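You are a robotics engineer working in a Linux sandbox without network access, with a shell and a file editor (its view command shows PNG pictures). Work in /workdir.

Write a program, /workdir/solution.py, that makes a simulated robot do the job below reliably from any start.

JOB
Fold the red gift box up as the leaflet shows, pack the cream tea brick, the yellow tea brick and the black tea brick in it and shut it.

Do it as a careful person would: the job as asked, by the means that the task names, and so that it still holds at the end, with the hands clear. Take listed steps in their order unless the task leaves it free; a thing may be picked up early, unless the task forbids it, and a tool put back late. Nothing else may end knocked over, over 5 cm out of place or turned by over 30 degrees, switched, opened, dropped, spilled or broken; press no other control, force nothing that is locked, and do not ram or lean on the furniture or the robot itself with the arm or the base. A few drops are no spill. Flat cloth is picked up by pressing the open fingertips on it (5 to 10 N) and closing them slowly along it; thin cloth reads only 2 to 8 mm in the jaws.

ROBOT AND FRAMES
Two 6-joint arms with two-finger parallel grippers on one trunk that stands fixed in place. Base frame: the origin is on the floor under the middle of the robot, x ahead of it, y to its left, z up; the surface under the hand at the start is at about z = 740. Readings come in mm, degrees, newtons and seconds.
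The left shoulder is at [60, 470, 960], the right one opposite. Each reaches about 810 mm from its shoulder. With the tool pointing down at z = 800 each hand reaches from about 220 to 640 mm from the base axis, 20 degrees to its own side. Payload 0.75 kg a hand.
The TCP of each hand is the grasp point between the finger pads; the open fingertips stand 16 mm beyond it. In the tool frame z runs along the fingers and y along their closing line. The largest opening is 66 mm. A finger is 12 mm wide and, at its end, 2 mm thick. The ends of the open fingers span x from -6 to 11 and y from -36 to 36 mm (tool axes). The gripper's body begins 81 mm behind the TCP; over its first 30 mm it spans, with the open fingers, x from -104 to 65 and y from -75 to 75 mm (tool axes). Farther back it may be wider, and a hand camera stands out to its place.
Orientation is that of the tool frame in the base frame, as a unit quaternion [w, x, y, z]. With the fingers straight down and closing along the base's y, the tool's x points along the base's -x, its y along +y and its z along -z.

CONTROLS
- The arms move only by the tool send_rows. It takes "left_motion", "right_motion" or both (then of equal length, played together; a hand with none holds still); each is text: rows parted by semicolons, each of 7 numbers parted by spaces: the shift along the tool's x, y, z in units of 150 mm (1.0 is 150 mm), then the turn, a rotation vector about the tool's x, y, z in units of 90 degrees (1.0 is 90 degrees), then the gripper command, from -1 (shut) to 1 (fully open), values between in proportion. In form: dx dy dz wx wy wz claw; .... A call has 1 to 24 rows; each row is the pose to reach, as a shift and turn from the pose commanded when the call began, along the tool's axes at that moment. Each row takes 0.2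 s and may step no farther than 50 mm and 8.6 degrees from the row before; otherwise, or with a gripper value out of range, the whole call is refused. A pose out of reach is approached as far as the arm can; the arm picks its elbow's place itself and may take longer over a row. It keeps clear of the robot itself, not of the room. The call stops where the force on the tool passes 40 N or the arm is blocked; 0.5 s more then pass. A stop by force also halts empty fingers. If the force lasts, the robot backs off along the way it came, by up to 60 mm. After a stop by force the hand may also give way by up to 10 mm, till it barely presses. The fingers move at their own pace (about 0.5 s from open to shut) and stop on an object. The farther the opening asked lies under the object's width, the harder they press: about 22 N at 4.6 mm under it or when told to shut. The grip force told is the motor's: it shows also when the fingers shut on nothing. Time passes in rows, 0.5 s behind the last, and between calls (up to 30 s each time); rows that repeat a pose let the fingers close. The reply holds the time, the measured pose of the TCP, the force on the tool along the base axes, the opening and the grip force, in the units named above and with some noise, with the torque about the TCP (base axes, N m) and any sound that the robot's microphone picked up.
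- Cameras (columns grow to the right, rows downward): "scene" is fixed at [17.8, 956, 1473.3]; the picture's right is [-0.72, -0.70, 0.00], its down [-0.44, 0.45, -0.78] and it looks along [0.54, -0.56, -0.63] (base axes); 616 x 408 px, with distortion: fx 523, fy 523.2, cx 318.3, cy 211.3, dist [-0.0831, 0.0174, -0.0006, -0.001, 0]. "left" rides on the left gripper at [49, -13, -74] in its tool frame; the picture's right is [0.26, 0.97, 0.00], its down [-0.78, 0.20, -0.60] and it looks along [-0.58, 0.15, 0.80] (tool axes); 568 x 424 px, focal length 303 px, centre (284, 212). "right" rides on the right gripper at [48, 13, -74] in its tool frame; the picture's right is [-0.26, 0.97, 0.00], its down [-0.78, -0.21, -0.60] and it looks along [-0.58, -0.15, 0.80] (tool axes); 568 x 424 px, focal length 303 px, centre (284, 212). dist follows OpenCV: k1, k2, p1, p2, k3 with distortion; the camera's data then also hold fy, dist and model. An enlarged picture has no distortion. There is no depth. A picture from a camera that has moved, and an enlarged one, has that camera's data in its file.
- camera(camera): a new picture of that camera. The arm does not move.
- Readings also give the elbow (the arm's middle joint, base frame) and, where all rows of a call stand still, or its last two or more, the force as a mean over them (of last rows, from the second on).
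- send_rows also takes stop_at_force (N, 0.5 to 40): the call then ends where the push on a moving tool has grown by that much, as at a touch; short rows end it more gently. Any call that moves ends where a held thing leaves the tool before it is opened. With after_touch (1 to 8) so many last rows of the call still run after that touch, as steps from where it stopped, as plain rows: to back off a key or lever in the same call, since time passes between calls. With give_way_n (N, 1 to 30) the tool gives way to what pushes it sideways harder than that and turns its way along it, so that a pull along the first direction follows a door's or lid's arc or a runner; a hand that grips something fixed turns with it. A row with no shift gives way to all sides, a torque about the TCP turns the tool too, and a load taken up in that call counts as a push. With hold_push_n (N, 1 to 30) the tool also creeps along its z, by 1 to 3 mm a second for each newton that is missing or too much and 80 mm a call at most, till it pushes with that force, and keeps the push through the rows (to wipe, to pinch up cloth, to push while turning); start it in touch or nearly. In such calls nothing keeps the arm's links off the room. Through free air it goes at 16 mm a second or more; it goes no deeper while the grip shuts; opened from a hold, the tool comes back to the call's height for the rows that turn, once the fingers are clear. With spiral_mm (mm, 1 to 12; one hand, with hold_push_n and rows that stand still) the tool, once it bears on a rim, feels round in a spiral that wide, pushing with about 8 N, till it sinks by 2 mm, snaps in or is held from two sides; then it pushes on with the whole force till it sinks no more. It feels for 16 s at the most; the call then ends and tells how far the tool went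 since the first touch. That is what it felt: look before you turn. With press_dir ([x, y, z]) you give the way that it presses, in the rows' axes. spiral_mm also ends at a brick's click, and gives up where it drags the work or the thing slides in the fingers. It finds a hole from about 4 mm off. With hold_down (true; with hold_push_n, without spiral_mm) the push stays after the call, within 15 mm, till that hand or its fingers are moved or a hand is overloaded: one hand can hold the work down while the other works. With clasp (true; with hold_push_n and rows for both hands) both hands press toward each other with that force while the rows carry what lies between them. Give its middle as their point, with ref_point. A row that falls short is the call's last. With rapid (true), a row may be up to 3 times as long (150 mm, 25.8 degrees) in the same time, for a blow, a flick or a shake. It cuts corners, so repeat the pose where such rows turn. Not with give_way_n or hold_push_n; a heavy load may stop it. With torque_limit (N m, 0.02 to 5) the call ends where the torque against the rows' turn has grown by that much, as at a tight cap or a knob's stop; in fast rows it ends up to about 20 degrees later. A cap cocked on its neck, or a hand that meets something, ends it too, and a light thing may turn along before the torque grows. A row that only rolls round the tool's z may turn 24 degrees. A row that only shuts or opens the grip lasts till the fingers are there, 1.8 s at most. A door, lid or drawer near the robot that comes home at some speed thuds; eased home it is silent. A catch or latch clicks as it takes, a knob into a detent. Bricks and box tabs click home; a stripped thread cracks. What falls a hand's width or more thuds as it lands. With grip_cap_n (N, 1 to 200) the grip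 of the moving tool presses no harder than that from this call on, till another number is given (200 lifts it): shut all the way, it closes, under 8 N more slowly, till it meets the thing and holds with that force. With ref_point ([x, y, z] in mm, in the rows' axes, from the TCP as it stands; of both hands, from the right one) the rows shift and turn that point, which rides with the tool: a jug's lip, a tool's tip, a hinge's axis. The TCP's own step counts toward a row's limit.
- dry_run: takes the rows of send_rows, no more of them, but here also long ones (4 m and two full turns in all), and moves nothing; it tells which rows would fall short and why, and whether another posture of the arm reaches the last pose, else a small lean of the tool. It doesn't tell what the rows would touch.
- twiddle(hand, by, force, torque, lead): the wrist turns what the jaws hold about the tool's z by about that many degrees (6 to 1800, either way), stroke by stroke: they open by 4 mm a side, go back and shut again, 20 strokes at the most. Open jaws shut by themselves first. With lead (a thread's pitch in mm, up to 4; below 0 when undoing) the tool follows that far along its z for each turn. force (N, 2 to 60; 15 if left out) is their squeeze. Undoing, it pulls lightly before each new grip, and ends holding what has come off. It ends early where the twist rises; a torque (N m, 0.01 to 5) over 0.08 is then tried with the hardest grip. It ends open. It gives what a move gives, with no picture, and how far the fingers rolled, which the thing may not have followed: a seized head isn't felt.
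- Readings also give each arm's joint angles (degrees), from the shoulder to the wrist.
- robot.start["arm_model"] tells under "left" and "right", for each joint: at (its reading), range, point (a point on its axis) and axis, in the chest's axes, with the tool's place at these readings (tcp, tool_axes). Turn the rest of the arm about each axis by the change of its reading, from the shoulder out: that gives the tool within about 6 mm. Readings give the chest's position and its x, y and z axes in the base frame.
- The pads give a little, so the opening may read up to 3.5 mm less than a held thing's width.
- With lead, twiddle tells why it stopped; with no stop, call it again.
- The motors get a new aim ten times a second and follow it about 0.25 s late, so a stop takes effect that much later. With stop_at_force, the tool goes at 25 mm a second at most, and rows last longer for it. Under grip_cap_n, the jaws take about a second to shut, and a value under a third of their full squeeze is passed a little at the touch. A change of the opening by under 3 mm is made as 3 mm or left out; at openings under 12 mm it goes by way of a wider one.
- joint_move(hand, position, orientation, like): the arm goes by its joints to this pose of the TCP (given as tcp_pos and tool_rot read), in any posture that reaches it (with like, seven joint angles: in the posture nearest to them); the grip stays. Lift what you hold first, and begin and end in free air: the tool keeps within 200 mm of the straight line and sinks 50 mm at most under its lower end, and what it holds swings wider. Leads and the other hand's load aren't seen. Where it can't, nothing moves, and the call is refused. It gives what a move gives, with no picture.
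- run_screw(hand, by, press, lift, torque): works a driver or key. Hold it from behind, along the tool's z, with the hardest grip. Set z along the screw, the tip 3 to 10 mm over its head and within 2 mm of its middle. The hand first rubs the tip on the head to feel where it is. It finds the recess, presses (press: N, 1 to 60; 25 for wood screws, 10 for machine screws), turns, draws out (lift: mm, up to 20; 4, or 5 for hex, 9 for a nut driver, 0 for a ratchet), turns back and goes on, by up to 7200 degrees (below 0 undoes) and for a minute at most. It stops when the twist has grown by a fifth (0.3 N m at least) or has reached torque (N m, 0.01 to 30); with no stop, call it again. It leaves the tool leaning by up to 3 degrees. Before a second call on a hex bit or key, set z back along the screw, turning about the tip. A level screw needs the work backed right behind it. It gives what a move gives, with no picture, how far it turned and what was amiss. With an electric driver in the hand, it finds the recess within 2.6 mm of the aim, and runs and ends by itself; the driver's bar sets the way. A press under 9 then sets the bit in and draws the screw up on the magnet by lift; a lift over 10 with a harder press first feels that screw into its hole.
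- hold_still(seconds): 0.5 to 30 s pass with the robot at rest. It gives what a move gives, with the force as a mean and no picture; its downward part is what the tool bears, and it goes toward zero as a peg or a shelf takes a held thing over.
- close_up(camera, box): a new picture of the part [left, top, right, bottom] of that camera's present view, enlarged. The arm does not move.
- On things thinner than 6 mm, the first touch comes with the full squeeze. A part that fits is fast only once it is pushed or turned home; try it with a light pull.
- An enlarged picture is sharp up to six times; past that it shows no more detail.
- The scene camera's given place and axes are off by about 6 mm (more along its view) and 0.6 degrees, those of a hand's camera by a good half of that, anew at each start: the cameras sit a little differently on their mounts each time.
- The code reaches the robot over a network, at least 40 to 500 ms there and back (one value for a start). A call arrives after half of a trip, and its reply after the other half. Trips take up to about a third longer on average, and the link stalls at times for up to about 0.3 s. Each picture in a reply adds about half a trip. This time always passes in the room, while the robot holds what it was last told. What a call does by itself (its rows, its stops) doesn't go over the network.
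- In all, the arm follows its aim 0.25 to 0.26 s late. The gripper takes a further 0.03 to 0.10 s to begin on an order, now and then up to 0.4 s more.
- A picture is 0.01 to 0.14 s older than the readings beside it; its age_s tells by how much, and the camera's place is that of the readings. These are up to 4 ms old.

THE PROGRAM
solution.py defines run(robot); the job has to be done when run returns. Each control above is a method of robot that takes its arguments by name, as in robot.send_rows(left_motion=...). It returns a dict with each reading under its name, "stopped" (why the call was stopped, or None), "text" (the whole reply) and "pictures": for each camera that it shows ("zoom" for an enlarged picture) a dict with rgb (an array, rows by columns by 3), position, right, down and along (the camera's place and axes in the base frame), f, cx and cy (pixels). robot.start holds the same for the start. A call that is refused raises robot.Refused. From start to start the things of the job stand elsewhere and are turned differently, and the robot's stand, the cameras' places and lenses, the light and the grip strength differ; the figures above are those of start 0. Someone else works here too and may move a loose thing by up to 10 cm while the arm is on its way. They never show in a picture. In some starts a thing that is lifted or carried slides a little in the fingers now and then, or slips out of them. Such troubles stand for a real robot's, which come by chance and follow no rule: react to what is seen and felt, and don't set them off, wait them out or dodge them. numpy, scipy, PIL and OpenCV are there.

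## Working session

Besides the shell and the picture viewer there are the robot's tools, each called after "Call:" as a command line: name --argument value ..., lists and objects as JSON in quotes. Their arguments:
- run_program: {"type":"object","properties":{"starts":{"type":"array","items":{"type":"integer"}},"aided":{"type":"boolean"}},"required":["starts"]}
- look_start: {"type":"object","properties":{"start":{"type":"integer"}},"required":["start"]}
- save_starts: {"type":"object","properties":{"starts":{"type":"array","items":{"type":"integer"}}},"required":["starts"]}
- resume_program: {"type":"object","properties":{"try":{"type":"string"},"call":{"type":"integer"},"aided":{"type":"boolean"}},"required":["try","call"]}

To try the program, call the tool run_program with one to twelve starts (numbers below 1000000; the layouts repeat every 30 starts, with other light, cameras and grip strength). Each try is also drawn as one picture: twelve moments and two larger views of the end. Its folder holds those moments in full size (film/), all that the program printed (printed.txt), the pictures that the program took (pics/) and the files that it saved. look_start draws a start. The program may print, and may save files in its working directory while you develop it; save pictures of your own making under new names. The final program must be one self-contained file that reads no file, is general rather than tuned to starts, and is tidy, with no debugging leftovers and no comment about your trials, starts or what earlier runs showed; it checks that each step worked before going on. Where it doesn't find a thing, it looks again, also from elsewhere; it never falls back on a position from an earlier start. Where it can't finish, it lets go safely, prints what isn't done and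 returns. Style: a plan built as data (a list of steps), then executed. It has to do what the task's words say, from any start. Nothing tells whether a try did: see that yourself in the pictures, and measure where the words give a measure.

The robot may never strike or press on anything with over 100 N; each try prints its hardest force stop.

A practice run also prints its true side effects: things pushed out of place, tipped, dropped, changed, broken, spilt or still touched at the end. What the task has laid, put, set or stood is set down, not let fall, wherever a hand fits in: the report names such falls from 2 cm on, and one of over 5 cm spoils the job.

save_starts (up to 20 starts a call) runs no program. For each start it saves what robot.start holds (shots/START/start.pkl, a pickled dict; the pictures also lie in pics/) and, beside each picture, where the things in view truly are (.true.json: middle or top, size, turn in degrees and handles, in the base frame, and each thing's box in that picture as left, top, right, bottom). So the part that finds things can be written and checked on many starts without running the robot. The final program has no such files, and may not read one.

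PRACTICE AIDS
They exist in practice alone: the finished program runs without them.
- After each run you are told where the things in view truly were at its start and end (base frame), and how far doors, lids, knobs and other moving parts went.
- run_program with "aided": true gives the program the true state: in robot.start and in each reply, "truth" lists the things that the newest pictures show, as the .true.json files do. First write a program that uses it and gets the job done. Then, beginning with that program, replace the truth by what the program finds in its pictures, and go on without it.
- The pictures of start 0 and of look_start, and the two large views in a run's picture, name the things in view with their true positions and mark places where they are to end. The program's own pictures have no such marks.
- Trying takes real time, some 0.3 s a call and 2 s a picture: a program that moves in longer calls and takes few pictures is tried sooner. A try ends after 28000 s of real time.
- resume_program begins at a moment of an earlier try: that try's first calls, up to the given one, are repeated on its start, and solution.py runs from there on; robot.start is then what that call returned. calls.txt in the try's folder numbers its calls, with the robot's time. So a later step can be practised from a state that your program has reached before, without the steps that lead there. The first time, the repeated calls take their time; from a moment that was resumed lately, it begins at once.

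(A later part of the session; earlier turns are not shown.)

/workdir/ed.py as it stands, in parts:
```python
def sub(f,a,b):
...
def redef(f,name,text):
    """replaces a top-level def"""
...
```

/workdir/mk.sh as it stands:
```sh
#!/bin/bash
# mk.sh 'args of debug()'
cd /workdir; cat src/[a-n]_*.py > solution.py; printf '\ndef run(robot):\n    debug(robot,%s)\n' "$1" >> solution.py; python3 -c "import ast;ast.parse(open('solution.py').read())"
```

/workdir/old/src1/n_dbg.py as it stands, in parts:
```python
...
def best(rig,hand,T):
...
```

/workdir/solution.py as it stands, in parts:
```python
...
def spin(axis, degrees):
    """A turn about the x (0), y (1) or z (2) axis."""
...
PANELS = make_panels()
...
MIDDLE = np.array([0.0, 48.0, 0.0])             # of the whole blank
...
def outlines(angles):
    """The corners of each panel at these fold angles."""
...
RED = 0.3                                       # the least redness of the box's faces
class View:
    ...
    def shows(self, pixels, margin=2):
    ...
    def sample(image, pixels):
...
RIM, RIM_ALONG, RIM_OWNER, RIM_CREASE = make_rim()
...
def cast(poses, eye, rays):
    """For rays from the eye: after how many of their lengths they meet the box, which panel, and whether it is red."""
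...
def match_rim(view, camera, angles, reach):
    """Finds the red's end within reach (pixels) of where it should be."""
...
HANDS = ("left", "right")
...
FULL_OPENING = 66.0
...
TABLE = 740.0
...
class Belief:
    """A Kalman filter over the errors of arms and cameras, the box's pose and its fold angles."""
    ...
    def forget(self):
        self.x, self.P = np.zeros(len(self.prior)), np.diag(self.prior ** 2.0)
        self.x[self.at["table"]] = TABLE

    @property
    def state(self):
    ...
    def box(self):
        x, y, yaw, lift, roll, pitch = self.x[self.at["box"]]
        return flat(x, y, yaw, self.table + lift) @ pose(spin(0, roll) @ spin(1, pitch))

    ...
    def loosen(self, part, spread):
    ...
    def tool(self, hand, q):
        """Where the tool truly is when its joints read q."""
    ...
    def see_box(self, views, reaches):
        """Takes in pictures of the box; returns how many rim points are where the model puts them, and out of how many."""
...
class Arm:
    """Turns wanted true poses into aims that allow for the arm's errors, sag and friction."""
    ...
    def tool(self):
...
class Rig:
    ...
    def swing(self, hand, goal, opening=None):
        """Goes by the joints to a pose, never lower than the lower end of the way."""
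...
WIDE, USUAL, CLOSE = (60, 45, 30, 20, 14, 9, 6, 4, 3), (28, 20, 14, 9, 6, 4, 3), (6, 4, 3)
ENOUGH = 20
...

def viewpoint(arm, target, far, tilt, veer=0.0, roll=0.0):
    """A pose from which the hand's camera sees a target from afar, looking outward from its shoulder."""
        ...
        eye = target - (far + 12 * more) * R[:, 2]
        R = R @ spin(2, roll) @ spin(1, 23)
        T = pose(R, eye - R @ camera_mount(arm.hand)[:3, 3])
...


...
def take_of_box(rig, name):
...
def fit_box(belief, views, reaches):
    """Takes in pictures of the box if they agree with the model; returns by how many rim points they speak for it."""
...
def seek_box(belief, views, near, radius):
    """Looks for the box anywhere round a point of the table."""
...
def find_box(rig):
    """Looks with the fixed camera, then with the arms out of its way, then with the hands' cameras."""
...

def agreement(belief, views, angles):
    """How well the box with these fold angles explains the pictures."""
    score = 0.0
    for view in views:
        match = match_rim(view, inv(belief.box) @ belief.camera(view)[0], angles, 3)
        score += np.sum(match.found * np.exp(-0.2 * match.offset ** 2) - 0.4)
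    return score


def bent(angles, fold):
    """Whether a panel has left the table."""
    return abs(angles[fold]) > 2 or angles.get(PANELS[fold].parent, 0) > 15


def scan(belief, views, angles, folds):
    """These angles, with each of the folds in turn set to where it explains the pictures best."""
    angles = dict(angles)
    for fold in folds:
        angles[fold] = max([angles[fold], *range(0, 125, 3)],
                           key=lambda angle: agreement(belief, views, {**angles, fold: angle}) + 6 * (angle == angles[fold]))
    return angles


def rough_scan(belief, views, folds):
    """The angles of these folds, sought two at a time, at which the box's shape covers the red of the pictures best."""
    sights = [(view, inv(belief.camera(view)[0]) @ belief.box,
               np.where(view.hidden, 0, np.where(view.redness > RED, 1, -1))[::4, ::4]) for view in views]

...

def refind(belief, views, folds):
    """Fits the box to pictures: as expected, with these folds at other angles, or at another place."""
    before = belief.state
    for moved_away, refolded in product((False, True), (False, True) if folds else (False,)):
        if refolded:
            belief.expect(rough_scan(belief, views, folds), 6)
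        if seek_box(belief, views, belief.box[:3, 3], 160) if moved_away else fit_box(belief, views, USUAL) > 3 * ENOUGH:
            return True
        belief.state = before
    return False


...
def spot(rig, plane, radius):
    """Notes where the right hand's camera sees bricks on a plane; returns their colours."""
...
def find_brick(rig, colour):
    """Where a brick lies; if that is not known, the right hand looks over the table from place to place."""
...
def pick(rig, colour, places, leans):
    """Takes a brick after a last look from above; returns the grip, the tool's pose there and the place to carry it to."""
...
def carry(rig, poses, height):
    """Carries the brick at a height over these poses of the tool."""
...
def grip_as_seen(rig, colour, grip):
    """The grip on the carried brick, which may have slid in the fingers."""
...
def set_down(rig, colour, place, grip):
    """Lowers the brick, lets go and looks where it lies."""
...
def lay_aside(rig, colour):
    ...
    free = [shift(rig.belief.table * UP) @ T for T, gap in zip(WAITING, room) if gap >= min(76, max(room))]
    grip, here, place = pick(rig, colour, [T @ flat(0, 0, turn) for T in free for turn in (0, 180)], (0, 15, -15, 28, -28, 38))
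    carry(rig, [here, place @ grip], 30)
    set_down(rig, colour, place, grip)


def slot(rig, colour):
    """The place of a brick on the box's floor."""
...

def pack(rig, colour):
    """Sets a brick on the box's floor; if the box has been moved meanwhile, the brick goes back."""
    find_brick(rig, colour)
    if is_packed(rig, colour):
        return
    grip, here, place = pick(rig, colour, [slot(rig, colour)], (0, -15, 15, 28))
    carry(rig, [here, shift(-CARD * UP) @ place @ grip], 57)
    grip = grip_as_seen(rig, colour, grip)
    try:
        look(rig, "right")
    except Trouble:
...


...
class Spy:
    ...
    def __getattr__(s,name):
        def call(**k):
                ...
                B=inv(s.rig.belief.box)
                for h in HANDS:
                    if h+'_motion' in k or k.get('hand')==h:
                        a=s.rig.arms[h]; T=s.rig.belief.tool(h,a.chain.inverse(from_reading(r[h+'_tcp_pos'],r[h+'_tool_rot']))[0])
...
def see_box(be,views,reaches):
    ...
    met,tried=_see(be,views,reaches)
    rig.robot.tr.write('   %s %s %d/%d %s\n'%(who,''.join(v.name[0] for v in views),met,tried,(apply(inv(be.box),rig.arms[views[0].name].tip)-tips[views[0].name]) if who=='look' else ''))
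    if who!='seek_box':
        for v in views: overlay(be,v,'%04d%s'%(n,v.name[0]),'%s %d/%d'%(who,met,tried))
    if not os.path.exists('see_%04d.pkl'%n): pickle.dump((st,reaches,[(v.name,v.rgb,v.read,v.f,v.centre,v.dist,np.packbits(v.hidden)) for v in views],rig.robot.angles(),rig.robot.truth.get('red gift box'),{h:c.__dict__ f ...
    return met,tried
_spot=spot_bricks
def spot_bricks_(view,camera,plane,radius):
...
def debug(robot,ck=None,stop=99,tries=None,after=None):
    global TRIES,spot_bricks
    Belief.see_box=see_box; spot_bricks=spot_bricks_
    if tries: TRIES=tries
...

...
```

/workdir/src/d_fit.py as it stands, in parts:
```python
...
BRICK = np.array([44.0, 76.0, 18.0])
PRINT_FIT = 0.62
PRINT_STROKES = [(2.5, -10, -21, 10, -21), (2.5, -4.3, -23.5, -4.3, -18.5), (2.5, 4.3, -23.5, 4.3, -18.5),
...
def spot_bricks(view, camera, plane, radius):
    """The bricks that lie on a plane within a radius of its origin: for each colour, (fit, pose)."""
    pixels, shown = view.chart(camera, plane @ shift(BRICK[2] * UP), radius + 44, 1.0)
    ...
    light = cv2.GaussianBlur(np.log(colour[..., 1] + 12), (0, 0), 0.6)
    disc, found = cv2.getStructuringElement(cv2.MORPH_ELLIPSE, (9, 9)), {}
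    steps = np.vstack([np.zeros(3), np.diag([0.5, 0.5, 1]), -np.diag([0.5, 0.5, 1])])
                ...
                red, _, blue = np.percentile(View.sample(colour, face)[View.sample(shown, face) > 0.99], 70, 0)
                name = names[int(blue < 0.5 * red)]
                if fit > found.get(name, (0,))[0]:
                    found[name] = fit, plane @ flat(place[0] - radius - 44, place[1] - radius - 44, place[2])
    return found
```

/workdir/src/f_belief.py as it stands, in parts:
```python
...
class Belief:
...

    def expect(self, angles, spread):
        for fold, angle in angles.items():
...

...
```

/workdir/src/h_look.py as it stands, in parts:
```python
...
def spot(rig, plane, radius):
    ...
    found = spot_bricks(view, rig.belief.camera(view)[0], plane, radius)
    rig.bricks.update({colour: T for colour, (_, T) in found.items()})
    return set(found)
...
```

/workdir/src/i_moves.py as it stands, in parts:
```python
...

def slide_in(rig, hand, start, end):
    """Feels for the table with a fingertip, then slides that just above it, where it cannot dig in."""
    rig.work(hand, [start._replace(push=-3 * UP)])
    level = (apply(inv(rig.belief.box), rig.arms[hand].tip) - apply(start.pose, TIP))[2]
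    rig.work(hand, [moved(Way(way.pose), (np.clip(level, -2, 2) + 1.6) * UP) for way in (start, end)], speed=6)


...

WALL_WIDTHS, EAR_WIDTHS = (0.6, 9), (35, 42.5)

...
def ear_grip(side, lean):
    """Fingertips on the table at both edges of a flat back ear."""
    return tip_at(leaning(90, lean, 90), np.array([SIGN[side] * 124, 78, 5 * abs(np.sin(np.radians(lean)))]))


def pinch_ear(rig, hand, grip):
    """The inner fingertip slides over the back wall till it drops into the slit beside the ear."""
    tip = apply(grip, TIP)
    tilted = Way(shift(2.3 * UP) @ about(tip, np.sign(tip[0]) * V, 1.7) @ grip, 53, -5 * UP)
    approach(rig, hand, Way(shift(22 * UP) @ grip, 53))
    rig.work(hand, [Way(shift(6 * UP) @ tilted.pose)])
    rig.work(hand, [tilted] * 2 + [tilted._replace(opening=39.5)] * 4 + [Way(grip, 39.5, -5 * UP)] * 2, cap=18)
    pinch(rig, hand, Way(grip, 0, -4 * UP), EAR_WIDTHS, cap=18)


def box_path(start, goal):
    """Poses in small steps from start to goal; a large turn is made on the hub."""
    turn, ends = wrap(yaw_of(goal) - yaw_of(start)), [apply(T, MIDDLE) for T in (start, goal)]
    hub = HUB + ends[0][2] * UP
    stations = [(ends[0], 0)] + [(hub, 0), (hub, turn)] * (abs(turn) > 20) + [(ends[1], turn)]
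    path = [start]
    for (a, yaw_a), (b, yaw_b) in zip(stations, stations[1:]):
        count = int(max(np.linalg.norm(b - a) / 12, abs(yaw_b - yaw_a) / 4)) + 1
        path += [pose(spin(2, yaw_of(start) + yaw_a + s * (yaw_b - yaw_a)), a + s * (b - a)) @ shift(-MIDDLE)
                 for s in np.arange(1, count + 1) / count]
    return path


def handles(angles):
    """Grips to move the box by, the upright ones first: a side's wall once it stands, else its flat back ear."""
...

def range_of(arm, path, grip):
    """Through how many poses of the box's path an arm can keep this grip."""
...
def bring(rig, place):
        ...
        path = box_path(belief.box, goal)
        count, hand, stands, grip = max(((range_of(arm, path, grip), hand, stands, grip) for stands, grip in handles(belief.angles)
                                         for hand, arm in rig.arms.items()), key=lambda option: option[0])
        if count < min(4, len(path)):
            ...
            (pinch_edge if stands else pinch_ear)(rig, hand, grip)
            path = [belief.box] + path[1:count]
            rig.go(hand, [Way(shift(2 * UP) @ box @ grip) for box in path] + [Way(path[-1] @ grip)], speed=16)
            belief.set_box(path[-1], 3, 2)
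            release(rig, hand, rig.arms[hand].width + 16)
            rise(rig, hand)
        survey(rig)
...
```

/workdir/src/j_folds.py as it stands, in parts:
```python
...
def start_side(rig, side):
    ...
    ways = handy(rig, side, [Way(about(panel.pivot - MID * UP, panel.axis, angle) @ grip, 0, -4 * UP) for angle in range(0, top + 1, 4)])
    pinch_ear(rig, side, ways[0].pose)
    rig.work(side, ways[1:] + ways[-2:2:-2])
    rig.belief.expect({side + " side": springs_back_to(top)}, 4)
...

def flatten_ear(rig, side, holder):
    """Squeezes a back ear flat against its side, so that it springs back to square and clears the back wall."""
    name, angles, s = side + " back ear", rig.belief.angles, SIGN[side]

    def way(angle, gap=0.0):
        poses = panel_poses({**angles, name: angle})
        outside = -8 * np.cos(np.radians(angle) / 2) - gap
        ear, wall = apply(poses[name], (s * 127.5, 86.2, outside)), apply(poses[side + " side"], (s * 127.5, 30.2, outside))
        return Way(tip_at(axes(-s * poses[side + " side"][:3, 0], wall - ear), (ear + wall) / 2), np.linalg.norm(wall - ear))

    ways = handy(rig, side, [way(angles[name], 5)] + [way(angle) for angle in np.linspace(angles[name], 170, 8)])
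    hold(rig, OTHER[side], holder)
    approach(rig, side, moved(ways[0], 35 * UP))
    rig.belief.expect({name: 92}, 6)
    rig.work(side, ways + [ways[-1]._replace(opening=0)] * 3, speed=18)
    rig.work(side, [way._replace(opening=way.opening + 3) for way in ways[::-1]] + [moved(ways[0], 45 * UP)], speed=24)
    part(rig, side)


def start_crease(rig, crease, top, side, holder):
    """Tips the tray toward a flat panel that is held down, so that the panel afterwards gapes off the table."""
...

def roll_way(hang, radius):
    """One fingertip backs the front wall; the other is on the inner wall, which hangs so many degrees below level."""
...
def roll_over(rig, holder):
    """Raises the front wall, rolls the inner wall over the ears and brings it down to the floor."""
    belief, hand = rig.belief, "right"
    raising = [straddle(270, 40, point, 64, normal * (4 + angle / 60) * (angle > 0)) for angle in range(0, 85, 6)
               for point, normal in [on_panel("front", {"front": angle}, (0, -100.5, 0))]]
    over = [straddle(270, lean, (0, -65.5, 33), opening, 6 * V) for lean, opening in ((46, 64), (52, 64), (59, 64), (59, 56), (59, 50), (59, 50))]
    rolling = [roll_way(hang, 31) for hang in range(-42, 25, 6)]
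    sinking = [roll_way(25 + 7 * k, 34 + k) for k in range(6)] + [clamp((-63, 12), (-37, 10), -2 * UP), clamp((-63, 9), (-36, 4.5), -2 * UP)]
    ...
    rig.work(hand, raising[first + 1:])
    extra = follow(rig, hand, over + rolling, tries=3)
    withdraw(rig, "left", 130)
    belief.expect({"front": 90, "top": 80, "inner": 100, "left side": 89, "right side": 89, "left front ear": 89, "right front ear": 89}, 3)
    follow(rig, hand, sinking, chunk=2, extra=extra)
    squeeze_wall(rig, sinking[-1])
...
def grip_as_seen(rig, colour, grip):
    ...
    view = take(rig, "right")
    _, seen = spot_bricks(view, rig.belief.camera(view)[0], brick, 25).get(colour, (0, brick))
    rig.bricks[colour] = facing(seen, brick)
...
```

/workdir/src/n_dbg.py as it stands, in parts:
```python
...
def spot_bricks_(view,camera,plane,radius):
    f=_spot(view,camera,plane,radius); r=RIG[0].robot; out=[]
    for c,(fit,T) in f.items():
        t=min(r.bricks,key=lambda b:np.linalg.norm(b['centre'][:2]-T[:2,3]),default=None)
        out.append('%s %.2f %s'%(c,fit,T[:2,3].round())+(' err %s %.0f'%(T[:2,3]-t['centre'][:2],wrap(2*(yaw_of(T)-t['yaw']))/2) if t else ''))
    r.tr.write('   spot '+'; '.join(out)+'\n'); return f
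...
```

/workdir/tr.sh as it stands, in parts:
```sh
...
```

```bash
cd /workdir && F=1 ./tr.sh 077.2 296 312 | grep -v "^   s"; echo; F=1 ./tr.sh 077.2 361 377| grep -v "^   s"; echo; F=1 ./tr.sh 077.2 203 222 | grep -v "^   s"; grep -h "square\|fold the .* side" runs/0[5-7]*_start12/log.txt | cut -c1-140
```

```text
298 travel r[50 -10 15] lag[0 0 0] w0.0 F[-4 3 5 22] | 
   look r 0/1 [0. 0. 0.]
300 hold r[51 -11 3] lag[-1 1 -2] w0.0 F[7 -4 23 22] | x=382 y=-8 z=741
303 travel l[-103 54 64] lag[1 0 -1] w60.5 F[2 2 4 0] r[51 -10 3] lag[-1 0 -2] w0.0 F[10 -10 26 22] | 
   look l 48/63 [ 2.1 -0.9 -0.1]
305 flatten_ear l[-106 33 27] lag[1 -2 0] w6.1 F[10 14 1 26] r[53 -10 3] lag[-1 0 -2] w0.0 F[9 -8 27 22] | lbe=172
306 flatten_ear l[-104 55 72] lag[2 -1 1] w60.2 F[-1 -2 -6 0] r[52 -10 3] lag[-1 0 -2] w0.0 F[8 -7 26 22] | ls=74 lbe=93
307 withdraw r[68 -10 56] lag[-1 0 3] w0.0 F[-10 9 -6 22] | y=-9 z=742

363 travel l[-50 -10 15] lag[0 0 -0] w0.0 F[2 2 4 25] | 
   look l 27/32 [-2.  -0.8 -0.6]
365 hold l[-51 -10 5] lag[1 0 -4] w0.0 F[-11 -9 23 24] | x=383 y=-16 z=741
366 swing r[104 43 127] lag[-2 11 -20] w59.8 F[ 9 -12 0 0] | y=-17
368 travel l[-50 -9 5] lag[0 -1 -4] w0.0 F[-3 -1 29 24] r[103 55 63] lag[-1 0 -0] w59.8 F[-3 2 5 0] | 
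   look r 73/75 [-2.9 -1.9  0.3]
370 flatten_ear l[-52 -10 5] lag[0 -1 -4] w0.0 F[-4 -3 27 24] r[106 31 27] lag[-1 -1 1] w6.5 F[-11 13 0 22] | rbe=172 x=384
371 flatten_ear l[-51 -10 5] lag[0 -1 -4] w0.0 F[-4 -3 27 24] r[104 53 71] lag[-1 1 2] w60.2 F[1 -2 -7 0] | rs=72 rbe=93
372 withdraw l[-68 -12 57] lag[0 1 2] w0.0 F[10 8 -5 25] | x=383 y=-15

203 travel l[-141 0 45] lag[1 0 1] w59.8 F[-5 -7 5 0] | 
   look l 125/151 [-0.1  1.3 -0.3]
205 slide_in l[-142 0 23] lag[2 0 1] w59.8 F[-9 -9 13 0] | 
206 slide_in l[-121 3 23] lag[3 -3 1] w59.8 F[-8 -6 5 0] | 
208 travel r[16 0 16] lag[-1 0 -1] w0.0 F[-3 3 4 22] | 
   look r 11/22 [-0.5  0.3  0.6]
210 hold r[18 -1 1] lag[-3 1 -1] w0.0 F[11 -8 21 22] | x=378 y=-13 z=741
211 follow l[-114 1 36] lag[1 -1 2] w54.7 F[-1 2 -11 2] r[17 -1 2] lag[-2 1 -1] w0.0 F[16 -12 23 22] | ls=34 x=379 y=-11
212 follow l[-113 1 37] lag[0 -1 1] w54.7 F[-2 2 -12 2] r[17 -1 2] lag[-2 1 -1] w0.0 F[15 -12 23 22] | ls=36
213 follow l[-103 0 43] lag[2 0 1] w35.0 F[-4 1 -9 2] r[16 0 2] lag[-1 0 -1] w0.0 F[5 -3 22 23] | ls=72
214 follow l[-102 0 44] lag[1 0 1] w35.0 F[-4 0 -9 2] r[16 -1 2] lag[-1 0 -1] w0.0 F[6 -4 24 23] | ls=74
215 follow l[-80 -1 44] lag[-1 1 -2] w23.5 F[-9 -7 5 1] r[16 0 2] lag[-1 0 -1] w0.0 F[11 -8 23 22] | ls=115
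216 follow l[-79 -1 44] lag[-2 1 -2] w23.1 F[-8 -5 6 0] r[16 0 2] lag[-1 0 -1] w0.0 F[7 -4 23 22] | 
217 follow l[-64 0 31] lag[1 0 -4] w23.5 F[-17 -11 15 0] r[16 0 2] lag[-1 0 -1] w0.0 F[3 0 26 22] | ls=145 lfe=-21 lbe=-21 x=380
218 follow l[-63 0 30] lag[0 0 -2] w23.1 F[-14 -9 15 0] r[16 0 2] lag[-1 0 -1] w0.0 F[7 -2 25 23] | ls=148 lfe=-31 lbe=-31
219 sweep l[-121 0 88] lag[-1 0 1] w23.1 F[7 8 -6 0] r[16 0 2] lag[-1 0 -1] w0.0 F[6 -3 22 22] | ls=79 lfe=-15 lbe=-15
220 withdraw r[35 -1 56] lag[0 1 1] w0.0 F[-12 10 -7 22] | x=379 y=-13 z=742
!! fold the left side up: the box is not as it was last seen
!! fold the left side up: the box is not as it was last seen
7 fold the left side up FAILED [213 353s/30s] box [375. -10.] -90 err [ 0.7 -0.3 -2.5] -0.7 rs=11(11) ls=11(10)
!! fold the left side up: the check shows it not done
!! fold the left side up: the check shows it not done
7 fold the left side up FAILED [230 377s/55s] box [377.  -6.] -90 err [ 2.1 -2.9 -2.6] -0.7 rs=11(11) ls=80(68) lfe=-8(0) lbe=-8(0)
!! fold the left side up: the check shows it not done
7 fold the left side up [229 378s/59s] box [377.  -7.] -90 err [ 2.  -4.4 -2.4] -0.7 rs=11(11) ls=81(81) lfe=-12(-12) lbe=-12(-12)
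!! fold the right side up: the check shows it not done
8 fold the right side up [279 447s/117s] box [380.  -8.] -90 err [ 1.9 -3.6 -1.4] -0.7 rs=82(82) rfe=-11(-11) rbe=-11(-10)
11 square the left back ear [344 574s/219s] box [380.  -3.] -89 err [ 0.3 -1.3 -2.2] -0.9 ls=74(75) lbe=92(92)
14 square the right back ear [408 705s/320s] box [383.  -6.] -90 err [ 1.8 -2.  -2.1] -1.1 rs=76(76) rbe=101(102)
```

```bash
cd /workdir && cat ed.py && python3 - <<'E'
from ed import *
sub('f','''    def expect(self, angles, spread):''','''    def nudge_box(self, by):
        """The box has been slid by this much along its own axes."""
        self.x[self.at["box"][:2]] += (self.box[:3, :3] @ by)[:2]

    def expect(self, angles, spread):''')
sub('i','''def slide_in(rig, hand, start, end):
    """Feels for the table with a fingertip, then slides that just above it, where it cannot dig in."""
    rig.work(hand, [start._replace(push=-3 * UP)])
    level = (apply(inv(rig.belief.box), rig.arms[hand].tip) - apply(start.pose, TIP))[2]
    rig.work(hand, [moved(Way(way.pose), (np.clip(level, -2, 2) + 1.6) * UP) for way in (start, end)], speed=6)
''','''def short_of(rig, hand, way):
    """From where the fingertips are to where a way of the box frame wants them."""
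    return apply(way.pose, TIP) - apply(inv(rig.belief.box), rig.arms[hand].tip)


def slide_in(rig, hand, start, end, above=1.6):
    """Feels for the table with a fingertip, then slides that just above it, where it cannot dig in; returns its level."""
    rig.work(hand, [start._replace(push=-3 * UP)])
    level = np.clip(-short_of(rig, hand, start)[2], -2.5, 2.5)
    rig.work(hand, [moved(Way(way.pose), (level + above) * UP) for way in (start, end)], speed=6)
    return level
''')
redef('i','pinch_ear','''def pinch_ear(rig, hand, grip):
    """The outer fingertip nudges the ear's edge, which puts the inner one over the slit beside the ear; that is then tipped in."""
    arm, s, asked = rig.arms[hand], np.sign(apply(grip, TIP)[0]), EAR_OPENING
    outer = apply(grip, TIP) + s * EAR_OPENING / 2 * U

    def way(tilt, out, up=0.0, push=0.0):
        return Way(shift(s * out * U + up * UP) @ about(outer, s * V, tilt) @ grip, None, -push * UP)

    approach(rig, hand, way(8, 4, 20)._replace(opening=asked + 8))
    for _ in range(4):
        rig.work(hand, [way(8, 4, 8)._replace(opening=opening) for opening in (asked + 8, asked + 8, asked, asked)], cap=NO_CAP)
        log('      asked %.1f got %.1f'%(asked,arm.width))
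        if abs(arm.width - EAR_OPENING) < 0.4:
            break
        asked += 0.6 * (EAR_OPENING - arm.width)
    level = slide_in(rig, hand, way(8, 4), way(8, -2), 0.8)
    tips(rig,hand,'slid %.1f'%level)
    rig.work(hand, [way(tilt, -4.5 + tilt / 3, level + tilt / 10, 4 * (tilt < 1)) for tilt in (6, 4, 3, 2, 1, 0, -0.5)])
    tips(rig,hand,'in')
    pinch(rig, hand, way(0, -4.5, level, 3), EAR_WIDTHS, cap=18)
    tips(rig,hand,'pinched')
    rig.belief.nudge_box(-short_of(rig, hand, Way(grip))[0] * U)
    return level
''')
sub('i','WALL_WIDTHS, EAR_WIDTHS = (0.6, 9), (35, 42.5)','WALL_WIDTHS, EAR_WIDTHS, EAR_OPENING = (0.6, 9), (36, 40), 40.4')
sub('i','np.array([SIGN[side] * 124, 78,','np.array([SIGN[side] * 124.2, 78,')
E
cat >> src/n_dbg.py <<'E'
def tips(rig,hand,tag=''):
    a=rig.arms[hand]; T=inv(rig.belief.box)@a.tool
    log('      %s w%.1f'%(tag,a.width),*sorted((apply(T,TIP+k*a.width/2*V) for k in(1,-1)),key=lambda p:abs(p[0])))
E
cat > src/m_exp.py <<'E'
def trial(rig):
    for side,lean in (('right',-20),('right',0),('left',0),('right',-20),('left',22),('right',12),('right',-20)):
        if side=='left' and rig.belief.angles['left side']>20: continue
        log(side,lean)
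        try:
            stow(rig,OTHER[side])
            g=handy(rig,side,[Way(ear_grip(side,lean))])[0].pose
            pinch_ear(rig,side,g)
            release(rig,side,55); rise(rig,side)
        except Trouble as t:
            log('FAIL',t); let_go(rig); survey(rig)
E
./mk.sh 'ck=("077.0",129),stop=5,after=trial'
```

```text
def sub(f,a,b):
    import glob
    f=glob.glob('/workdir/src/'+f+'_*.py')[0] if len(f)==1 else f
    s=open(f).read(); assert s.count(a)==1,(f,a,s.count(a)); open(f,'w').write(s.replace(a,b))
def redef(f,name,text):
    """replaces a top-level def"""
    import glob,re
    f=glob.glob('/workdir/src/'+f+'_*.py')[0]; s=open(f).read()
    m=re.search(r'^def %s\(.*?(?=^\S|\Z)'%name,s,re.S|re.M); assert m,name
    tail=re.search(r'\n*$',m[0])[0]
    open(f,'w').write(s[:m.start()]+(text.strip('\n')+tail if text else '')+s[m.end():])
```

Call:
resume_program --try "077_start0" --call 129 --aided true

```text
start 0: the program ran to its end; ended at 447 s after 86 calls; force stops 1, the hardest at 40 N; side effects: none; picture: runs/078_start0/film.png
truly, at the start (base frame, mm): red gift box middle [381.0, 175.0, 741.0], turned -75.0 degrees; tea brick middle [412.0, -17.0, 749.0], turned 132.0 degrees; red gift box inside top [383.0, 176.0, 743.0], turned -75.0 degrees; tea brick middle [529.0, -192.0, 749.0], turned -78.0 degrees; tea brick middle [541.0, -81.0, 749.0], turned -72.0 degrees; red gift box right front ear middle [330.0, 33.0, 741.0], turned to -0.0 degrees (shut 90.0, open 0.0); red gift box right side middle [413.0, 55.0, 741.0], turned to 0.0 degrees (shut 90.0, open 0.0); red gift box left side middle [350.0, 295.0, 741.0], turned to 0.0 degrees (shut 90.0, open 0.0); red gift box front wall middle [300.0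, 154.0, 741.0], turned to -0.0 degrees (shut 90.0, open 0.0); red gift box back wall middle [463.0, 197.0, 741.0], turned to -0.0 degrees (shut 90.0, open 0.0); red gift box left front ear middle [266.0, 273.0, 741.0], turned to -0.0 degrees (shut 90.0, open 0.0); red gift box wall top middle [275.0, 147.0, 741.0], turned to -0.0 degrees (shut 90.0, open 0.0); red gift box left back ear middle [430.0, 317.0, 741.0], turned to 0.0 degrees (shut 90.0, open 0.0); red gift box inner wall middle [250.0, 140.0, 741.0], turned to -0.0 degrees (shut 90.0, open 0.0); red gift box right back ear middle [494.0, 77.0, 741.0], turned to 0.0 degrees (shut 90.0, open 0.0); red gift box lid middle [539.0, 217.0, 741.0], turned to -0.0 degrees (shut 90.0, open 0.0)
truly, at the end (base frame, mm): red gift box middle [374.0, 17.0, 742.0], turned -88.0 degrees; tea brick middle [335.0, -274.0, 749.0], turned 180.0 degrees; red gift box inside top [376.0, 17.0, 743.0], turned -88.0 degrees; tea brick middle [494.0, -278.0, 749.0], turned -180.0 degrees; tea brick middle [415.0, -279.0, 749.0], turned -180.0 degrees; red gift box left front ear middle [283.0, 138.0, 742.0], turned to 0.0 degrees (shut 90.0, open 0.0); red gift box right front ear middle [292.0, -110.0, 742.0], turned to 0.0 degrees (shut 90.0, open 0.0); red gift box left side middle [370.0, 141.0, 742.0], turned to -0.0 degrees (shut 90.0, open 0.0); red gift box right side middle [378.0, -107.0, 742.0], turned to 0.1 degrees (shut 90.0, open 0.0); red gift box left back ear middle [453.0, 144.0, 742.0], turned to 0.0 degrees (shut 90.0, open 0.0); red gift box right back ear middle [462.0, -104.0, 742.0], turned to 0.2 degrees (shut 90.0, open 0.0); red gift box front wall middle [290.0, 14.0, 742.0], turned to -0.0 degrees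 (shut 90.0, open 0.0); red gift box wall top middle [264.0, 13.0, 741.0], turned to -0.0 degrees (shut 90.0, open 0.0); red gift box inner wall middle [238.0, 12.0, 741.0], turned to -0.0 degrees (shut 90.0, open 0.0); red gift box back wall middle [458.0, 20.0, 742.0], turned to -0.0 degrees (shut 90.0, open 0.0); red gift box left lid wing middle [536.0, 136.0, 742.0], turned to 0.0 degrees (shut 90.0, open 0.0)
truly, parts that move: red gift box right front ear turns from 90 (shut) to 0 (open) degrees: -0 at the start, -0 to -0 on the way, 0 at the end; red gift box right side turns from 90 (shut) to 0 (open) degrees: 0 at the start, -0.4 to 0.1 on the way, 0.1 at the end; red gift box left side turns from 90 (shut) to 0 (open) degrees: 0 at the start, -0.4 to 1.8 on the way, -0 at the end; red gift box front wall turns from 90 (shut) to 0 (open) degrees: -0 at the start, -0.1 to -0 on the way, -0 at the end; red gift box back wall turns from 90 (shut) to 0 (open) degrees: -0 at the start, -0.1 to -0 on the way, -0 at the end; red gift box left front ear turns from 90 (shut) to 0 (open) degrees: -0 at the start, -0 to -0 on the way, 0 at the end; red gift box wall top turns from 90 (shut) to 0 (open) degrees: -0 at the start, -0 to -0 on the way, -0 at the end; red gift box left back ear turns from 90 (shut) to 0 (open) degrees: 0 at the start, -0.1 to 0.7 on the way, 0 at the end
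the left hand could not back off: the left hand does not reach [484. 125. 821.]
```

```bash
cd /workdir && cat runs/078_start0/log.txt | cut -c1-150
```

```text
right -20
      asked 40.4 got 40.0
      slid -0.2 w40.0 [104.6  77.9   7.3] [144.3  77.8   1.8]
      in w39.5 [101.   77.5   1.3] [140.5  77.5   1.6]
      pinched w38.5 [101.2  77.2   1.7] [139.7  77.2   1.8]
right 0
FAIL the box is not as it was last seen
left 0
      asked 40.4 got 40.6
      slid 0.0 w40.6 [-104.2   76.8    6.3] [-144.4   76.8    0.8]
      in w40.1 [-101.1   78.    -0.1] [-141.2   78.     0.3]
      pinched w38.6 [-101.5   78.1    0.4] [-140.1   78.     0.5]
right -20
      asked 40.4 got 40.5
      slid -0.2 w40.6 [104.2  76.8   7.8] [144.4  76.7   2.3]
      in w40.1 [101.4  77.5   1.6] [141.5  77.5   1.9]
      pinched w38.4 [101.7  77.3   1.6] [140.1  77.5   1.8]
left 22
      asked 40.4 got 40.6
      slid 0.6 w40.6 [-103.    77.8   10.7] [-143.2   77.9    5. ]
      in w40.5 [-100.6   79.2    5. ] [-141.1   79.1    5. ]
FAIL the left hand does not hold what it should (opening 0 mm)
!! the left hand could not back off: the left hand does not reach [484. 125. 821.]
right 12
      asked 40.4 got 40.0
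      slid -0.5 w40.0 [102.3  77.5   6.5] [141.9  77.5   0.9]
      in w39.8 [100.4  77.4   0. ] [140.2  77.4   0.3]
      pinched w38.6 [100.7  77.3   0.4] [139.3  77.3   0.5]
right -20
FAIL the box is not as it was last seen
```

```bash
cd /workdir && rm src/m_exp.py
python3 - <<'E'
from ed import *
# ---- ear pinch, tidy
redef('i','pinch_ear','''def tipped(grip, tilt):
    """A grip on an ear, with the hand leaning outward about its outer fingertip."""
    tip = apply(grip, TIP)
    return about(tip + np.sign(tip[0]) * EAR_OPENING / 2 * U, np.sign(tip[0]) * V, tilt) @ grip


def pinch_ear(rig, hand, grip):
    """The outer fingertip nudges the ear's edge, which puts the inner one over the slit beside the ear; that is then tipped in.

    Returns the height at which the table was felt.
    """
    def way(tilt, out, up=0.0, push=0.0):
        return Way(shift(np.sign(apply(grip, TIP)[0]) * out * U + up * UP) @ tipped(grip, tilt), None, -push * UP)

    asked = EAR_OPENING
    approach(rig, hand, way(7, 4, 20)._replace(opening=asked + 8))
    for _ in range(4):
        rig.work(hand, [way(7, 4, 8)._replace(opening=asked + more) for more in (8, 8, 0, 0)], cap=NO_CAP)
        miss = EAR_OPENING - rig.arms[hand].width
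        if abs(miss) < 0.45:
            break
        asked += 0.6 * miss
    level = slide_in(rig, hand, way(7, 4), way(7, -2), 0.8)
    rig.work(hand, [way(tilt, tilt / 3 - 4.5, level + tilt / 10, 4 * (tilt < 1)) for tilt in (5.5, 4, 3, 2, 1, 0, -0.5)])
    pinch(rig, hand, way(0, -4.5, level, 3), EAR_WIDTHS, cap=18)
    rig.belief.nudge_box(-short_of(rig, hand, Way(grip))[0] * U)
    return level
''')
redef('i','range_of','''def range_of(arm, path, grip, stands):
    """Through how many poses of the box's path an arm can keep this grip."""
    roll = None
    if not stands and arm.room(path[0] @ shift(20 * UP) @ tipped(grip, 7)) < 2:
        return 0
    for k, box in enumerate(path):
        T = box @ grip
        was, roll = roll, arm.chain.inverse(T)[0][5]
        if arm.room(T) < 4 or T[0, 3] < 280 or space(T) < 15 or was is not None and abs(roll - was) > 90:
            return k
    return len(path)
''')
sub('i','''        count, hand, stands, grip = max(((range_of(arm, path, grip), hand, stands, grip) for stands, grip in handles(belief.angles)
                                         for hand, arm in rig.arms.items()), key=lambda option: option[0])''','''        count, hand, stands, grip = max(((range_of(arm, path, grip, stands), hand, stands, grip) for stands, grip in handles(belief.angles)
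                                         for hand, arm in rig.arms.items()), key=lambda option: option[0])''')
sub('i','''            path = [belief.box] + path[1:count]
            rig.go(hand, [Way(shift(2 * UP) @ box @ grip) for box in path] + [Way(path[-1] @ grip)], speed=16)
            belief.set_box(path[-1], 3, 2)
            release(rig, hand, rig.arms[hand].width + 16)''','''            path, lift = [belief.box] + path[1:count], shift((3 if stands else 7) * UP)
            belief.set_box(path[-1], 3, 2)
            rig.go(hand, [Way(lift @ box @ grip) for box in path] + [Way(shift(UP) @ path[-1] @ grip)], speed=16)
            release(rig, hand, rig.arms[hand].width + (16 if stands else 4))''')
sub('i','''            belief.set_box(path[-1], 3, 2)
            rig.go(hand, [Way(lift @ box @ grip) for box in path] + [Way(shift(UP) @ path[-1] @ grip)], speed=16)
''','''            rig.go(hand, [Way(lift @ box @ grip) for box in path] + [Way(shift(UP) @ path[-1] @ grip)], speed=16)
            belief.set_box(path[-1], 3, 2)
''')
sub('j','''    pinch_ear(rig, side, ways[0].pose)
    rig.work(side, ways[1:] + ways[-2:2:-2])''','''    level = pinch_ear(rig, side, ways[0].pose)
    ways = [moved(way, level * UP) for way in ways]
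    rig.work(side, ways[1:] + ways[-2:2:-2])''')

# ---- flatten_ear
redef('j','flatten_ear','''def flatten_ear(rig, side, holder):
    """Squeezes a back ear flat against its side, so that it springs back to square and clears the back wall."""
    name, angles, s = side + " back ear", rig.belief.angles, SIGN[side]

    def way(wall_angle, angle, gap=0.0):
        poses = panel_poses({side + " side": wall_angle, name: angle})
        outside = -8 * np.cos(np.radians(angle) / 2) - gap
        ear, wall = apply(poses[name], (s * 127.5, 86.2, outside)), apply(poses[side + " side"], (s * 127.5, 30.2, outside))
        return Way(tip_at(axes(-s * poses[side + " side"][:3, 0], wall - ear), (ear + wall) / 2), np.linalg.norm(wall - ear))

    wide, *ways = handy(rig, side, [way(angles[side + " side"], angles[name], 12)]
                        + [way(88, angle) for angle in np.linspace(angles[name], 170, 12)])
    hold(rig, OTHER[side], holder)
    approach(rig, side, moved(wide, 35 * UP))
    rig.work(side, [wide])
    rig.belief.expect({name: 92}, 6)
    rig.work(side, ways + [ways[-1]._replace(opening=0)] * 3)
    rig.work(side, [way._replace(opening=way.opening + 3) for way in ways[::-1]] + [wide, moved(wide, 45 * UP)], speed=16)
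    part(rig, side)
''')

# ---- roll over
redef('j','roll_way','''def roll_way(hang, radius, back=0.0):
    """One fingertip backs the front wall; the other is on the inner wall, which hangs so many degrees below level."""
    c, s = np.cos(np.radians(hang)), np.sin(np.radians(hang))
    v = np.interp(hang, [0, 50], [-65.5, -63]) - back
    inner = (v + np.interp(hang, [-40, 0], [4, 7]) - back / 3 + radius * c + 1.5 * s, np.interp(hang, [-40, 0], [51, 46.5]) - radius * s + 1.5 * c)
    push = (0, np.interp(hang, [-40, 0, 20], [6, 3, 0]), -np.interp(hang, [-40, 0, 15, 50, 80], [0, 5, 10, 8, 4]))
    return clamp((v, min(np.interp(hang, [-45, 0, 20, 45, 90], [33, 32, 29, 23, 15.5]), inner[1])), inner, push)
''')
sub('j','''    """Raises the front wall, rolls the inner wall over the ears and brings it down to the floor."""''','''    """Raises the front wall, rolls the inner wall over the ears and brings it down to the floor.

    Till the inner wall lies level the front wall leans back, or it would shove the ears inward and jam on them.
    """''')
sub('j','''    rolling = [roll_way(hang, 31) for hang in range(-42, 25, 6)]''','''    rolling = [roll_way(hang, 31, 7) for hang in range(-54, -5, 6)] + [roll_way(-6, 31, back) for back in (4.5, 2, 0)]
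    rolling += [roll_way(hang, 31) for hang in np.linspace(0, 24, 6)]''')
sub('j','''    extra = follow(rig, hand, over + rolling, tries=3)
''','''    extra = follow(rig, hand, over + rolling, tries=3)
    if np.linalg.norm(short_of(rig, hand, rolling[-1])) > 5.5:
        raise Trouble("the inner wall jams on the ears")
''')

# ---- bricks
sub('d','PRINT_FIT = 0.62','PRINT_FIT = 0.65')
sub('d','''    """The bricks that lie on a plane within a radius of its origin: for each colour, (fit, pose)."""''','''    """The pose of each colour's brick, for those that lie on a plane within a radius of its origin."""''')
sub('d','''    disc, found = cv2.getStructuringElement(cv2.MORPH_ELLIPSE, (9, 9)), {}''','''    disc, hits, found = cv2.getStructuringElement(cv2.MORPH_ELLIPSE, (9, 9)), [], {}''')
sub('d','''                name = names[int(blue < 0.5 * red)]
                if fit > found.get(name, (0,))[0]:
                    found[name] = fit, plane @ flat(place[0] - radius - 44, place[1] - radius - 44, place[2])
    return found''','''                hits.append((fit, names[int(blue < 0.5 * red)], *(place - [radius + 44, radius + 44, 0])))
    for _, name, *place in sorted(hits, reverse=True):
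        T = plane @ flat(*place)
        if all(np.linalg.norm((T - better)[:2, 3]) > 40 for better in found.values()):
            found.setdefault(name, T)
    return found''')
sub('h','''    rig.bricks.update({colour: T for colour, (_, T) in found.items()})''','''    rig.bricks.update(found)''')
sub('j','''    _, seen = spot_bricks(view, rig.belief.camera(view)[0], brick, 25).get(colour, (0, brick))''','''    seen = spot_bricks(view, rig.belief.camera(view)[0], brick, 25).get(colour, brick)''')
sub('n','''    for c,(fit,T) in f.items():''','''    for c,T in f.items():''')
sub('n','''out.append('%s %.2f %s'%(c,fit,T[:2,3].round())''','''out.append('%s %s'%(c,T[:2,3].round())''')
E
sed -n '/^def set_down/,/^def count_bricks/p' src/j_folds.py >/dev/null
```

```text
(no output)
```

```bash
cd /workdir && python3 - <<'E'
from ed import *
redef('j','set_down','''def lower(rig, there):
    rig.go("right", [Way(shift(4 * UP) @ there), Way(there, None, -2 * UP)], speed=14)
    if rig.arms["right"].tool[2, 3] > there[2, 3] + 10:
        raise Trouble("something lies where the brick should go")


def let_loose(rig, colour, there, grip):
    """Opens the fingers and looks where the brick lies."""
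    rig.bricks.pop(colour, None)
    rig.go("right", [Way(there, 51)] * 2, cap=NO_CAP)
    rig.go("right", [Way(shift(20 * UP) @ there), Way(shift(55 * UP) @ there, FULL_OPENING)], speed=16)
    spot(rig, there @ inv(grip), 60)
    rise(rig, "right")
    find_brick(rig, colour)


def move_brick(rig, colour, places, leans, height, aim=None):
    """Carries a brick to one of these places, which `aim` may correct. If something is amiss there, it goes back."""
    grip, here, place = pick(rig, colour, places, leans)
    carry(rig, [here, place @ grip], height)
    try:
        if aim:
            grip = grip_as_seen(rig, colour, grip)
            place = aim()
            carry(rig, [place @ grip], height - 3)
        lower(rig, place @ grip)
    except Trouble:
        carry(rig, [place @ grip, here], height + 3)
        lower(rig, here)
        rig.bricks.clear()
        let_loose(rig, colour, here, grip)
        raise
    let_loose(rig, colour, place @ grip, grip)
''')
sub('j','''    grip, here, place = pick(rig, colour, [T @ flat(0, 0, turn) for T in free for turn in (0, 180)], (0, 15, -15, 28, -28, 38))
    carry(rig, [here, place @ grip], 30)
    set_down(rig, colour, place, grip)
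''','''    move_brick(rig, colour, [T @ flat(0, 0, turn) for T in free for turn in (0, 180)], (0, 15, -15, 28, -28, 38), 30)
''')
redef('j','pack','''def pack(rig, colour):
    """Sets a brick on the box's floor."""
    def aim():
        look(rig, "right")
        return slot(rig, colour)

    find_brick(rig, colour)
    if not is_packed(rig, colour):
        move_brick(rig, colour, [slot(rig, colour)], (0, -15, 15, 28), 56, aim)
''')

# ---- look
redef('h','look','''def discord(belief, view):
    """The share of a picture that is red where the box is not, or the other way round."""
    camera = inv(belief.box) @ belief.camera(view)[0]
    pixels = np.stack(np.meshgrid(np.arange(6.0, view.width, 12), np.arange(6.0, view.height, 12)), -1)
    rays = np.c_[((pixels - view.centre) / view.f).reshape(-1, 2), np.ones(pixels.size // 2)] @ camera[:3, :3].T
    red = cast(panel_poses(belief.angles), camera[:3, 3], rays)[2].reshape(pixels.shape[:2])
    return np.mean((red != (view.sample(view.redness, pixels) > RED)) & view.shows(pixels))


def look(rig, hand):
    """A last look from close by, which takes out what is left of the arm's error there."""
    belief, view = rig.belief, take_of_box(rig, hand)
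    belief.loosen(hand + " joints", 0.1)
    belief.loosen("box", [1, 1, 0.4, 0, 0, 0])
    belief.loosen("folds", [bent(belief.angles, fold) for fold in FOLDS])
    if fit_box(belief, [view], USUAL[1:]) < ENOUGH and discord(belief, view) > 0.05:
        raise Trouble("the box is not as it was last seen")
''')
redef('h','agreement','''def agreement(belief, views, angles):
    """How well the box with these fold angles explains the pictures: each panel's score, and its count of rim points."""
    matches = [match_rim(view, inv(belief.box) @ belief.camera(view)[0], angles, 3) for view in views]
    owners = RIM_OWNER[np.concatenate([match.index for match in matches])]
    scores = np.concatenate([match.found * np.exp(-0.2 * match.offset ** 2) - 0.4 for match in matches])
    return np.bincount(owners, scores, len(PANELS)), np.bincount(owners, minlength=len(PANELS))


def misfits(belief, views, angles):
    """The folds whose panels are not where these angles put them."""
    return [name for name, score, count in zip(PANELS, *agreement(belief, views, angles)) if name in FOLDS and score < 0.15 * count - 1.5]
''')
redef('h','scan','''def scan(belief, views, angles, folds):
    """These angles, with these folds and all that do not fit set in turn to where they explain the pictures best."""
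    angles, todo = dict(angles), set(folds)
    for _ in range(3):
        was, todo = dict(angles), todo | set(misfits(belief, views, angles))
        for fold in (fold for fold in FOLDS if fold in todo):
            angles[fold] = max([angles[fold], *range(-24 * ("ear" in fold), 125, 3)],
                               key=lambda angle: agreement(belief, views, {**angles, fold: angle})[0].sum() + 8 * (angle == angles[fold]))
        if angles == was:
            break
        todo = set()
    return angles
''')
redef('h','survey','''def tour(rig, folds):
    """Each hand takes a picture of the whole box and one from higher up of these panels."""
    belief, views = rig.belief, []
    rings = [ring for name, ring in zip(PANELS, outlines(belief.angles)) if name in folds] or [[MIDDLE]]
    for hand in HANDS:
        stow(rig, OTHER[hand])
        belief.loosen(hand + " joints", 0.05)
        for target, far, tilt in ((np.vstack(rings).mean(0), 340, 22), (MIDDLE + 20 * UP, 430, 42)):
            rig.swing(hand, viewpoint(rig.arms[hand], apply(belief.box, target), far, tilt, pitch=15), 0)
            views.append(take_of_box(rig, hand))
    return views


def read_box(belief, views, folds):
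    """Fits the box and its fold angles to pictures, starting from what is expected and from what was last seen."""
    belief.loosen("box", [6, 6, 2, 0, 0, 0])
    belief.loosen("folds", [3 if bent(belief.angles, fold) else 0.05 for fold in FOLDS])
    before, fits = belief.state, []
    if not refind(belief, views, folds):
        return False
    box = belief.box
    for start in (belief.angles, belief.surveyed):
        angles = scan(belief, views, start, folds)
        belief.state = before
        belief.set_box(box, 2, 1)
        belief.expect({fold: angles[fold] for fold in FOLDS if fold in folds or bent(angles, fold) or bent(belief.angles, fold)}, 3)
        belief.see_box(views, CLOSE)
        fits.append((agreement(belief, views, belief.angles)[0].sum(), belief.state))
        if not misfits(belief, views, belief.angles):
            break
    belief.state = max(fits, key=lambda fit: fit[0])[1]
    belief.surveyed = belief.angles
    return True


def survey(rig, folds=()):
    """Both hands step back and look at the box; these folds are sought over their whole range."""
    if not read_box(rig.belief, tour(rig, folds), folds):
        find_box(rig)
        if not read_box(rig.belief, tour(rig, folds), folds):
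            raise Trouble("the box does not look as it should")
''')
redef('h','refind','''def refind(belief, views, folds):
    """Fits the box to pictures: as expected, as last seen or with these folds at other angles; here or at another place."""
    before = belief.state
    guesses = [dict, lambda: {fold: angle for fold, angle in belief.surveyed.items() if abs(angle - belief.angles[fold]) > 5}]
    for moved_away, guess in product((False, True), guesses + [partial(rough_scan, belief, views, folds)] * bool(folds)):
        belief.expect(guess(), 6)
        if seek_box(belief, views, belief.box[:3, 3], 160) if moved_away else fit_box(belief, views, USUAL) > 3 * ENOUGH:
            return True
        belief.state = before
    return False
''')
sub('h','def viewpoint(arm, target, far, tilt, veer=0.0, roll=0.0):','def viewpoint(arm, target, far, tilt, veer=0.0, roll=0.0, pitch=23.0):')
sub('h','@ spin(1, 23)','@ spin(1, pitch)')
sub('f','''        self.x[self.at["table"]] = TABLE
''','''        self.x[self.at["table"]] = TABLE
        self.surveyed = self.angles             # the fold angles at the last full look
''')
sub('n','''    for h in HANDS:
        a=Arm.__new__''','''    if not hasattr(rig.belief,'surveyed'): rig.belief.surveyed=rig.belief.angles
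    for h in HANDS:
        a=Arm.__new__''')
sub('n','''    if not os.path.exists('see_%04d.pkl'%n): pickle''','''    if not os.path.exists('see_%04d.pkl'%n) and len(views)==1: pickle''')
sub('n','''    if who!='seek_box':
        for v in views: overlay(be,v,'%04d%s'%(n,v.name[0]),'%s %d/%d'%(who,met,tried))''','''    if who!='seek_box' and len(views)==1:
        for v in views: overlay(be,v,'%04d%s'%(n,v.name[0]),'%s %d/%d%s'%(who,met,tried,' d%.3f'%discord(be,v) if who=='look' else ''))''')
sub('n','''if who=='look' else ''))
    if who!=''','''if who=='look' else '').replace('\\n',' d%.3f\\n'%discord(be,views[0]) if who=='look' else '\\n'))
    if who!=''') if 0 else None
sub('n','''    rig.robot.tr.write('   %s %s %d/%d %s\\n'%(who,''.join(v.name[0] for v in views),met,tried,(apply(inv(be.box),rig.arms[views[0].name].tip)-tips[views[0].name]) if who=='look' else ''))''','''    rig.robot.tr.write('   %s %s %d/%d %s\\n'%(who,''.join(v.name[0] for v in views),met,tried,'%s d%.3f'%(apply(inv(be.box),rig.arms[views[0].name].tip)-tips[views[0].name],discord(be,views[0])) if who=='look' else ''))''')
sub('n','''_spot=spot_bricks''','''_read=read_box
def read_box_(be,views,folds):
    rig=RIG[0]; n=rig.robot.n; t0=time.time()
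    pickle.dump((be.state,(list(folds),be.surveyed),[(v.name,v.rgb,v.read,v.f,v.centre,v.dist,np.packbits(v.hidden)) for v in views],rig.robot.angles(),rig.robot.truth.get('red gift box'),{h:c.__dict__ for h,c in be.chains.items()}),open('sur_%04d.pkl'%n,'wb'))
    ok=_read(be,views,folds)
    for k,v in enumerate(views): overlay(be,v,'%04d%d%s'%(n,k,v.name[0]),'survey')
    rig.robot.tr.write('   read %s %.1fs misfits %s\\n'%(ok,time.time()-t0,misfits(be,views,be.angles))); return ok
_spot=spot_bricks''')
sub('n','''    global TRIES,spot_bricks
    Belief.see_box=see_box; spot_bricks=spot_bricks_''','''    global TRIES,spot_bricks,read_box
    Belief.see_box=see_box; spot_bricks=spot_bricks_; read_box=read_box_''')
E
./mk.sh 'tries=3' && python3 -m pyflakes solution.py 2>/dev/null | head
```

```text
(no output)
```

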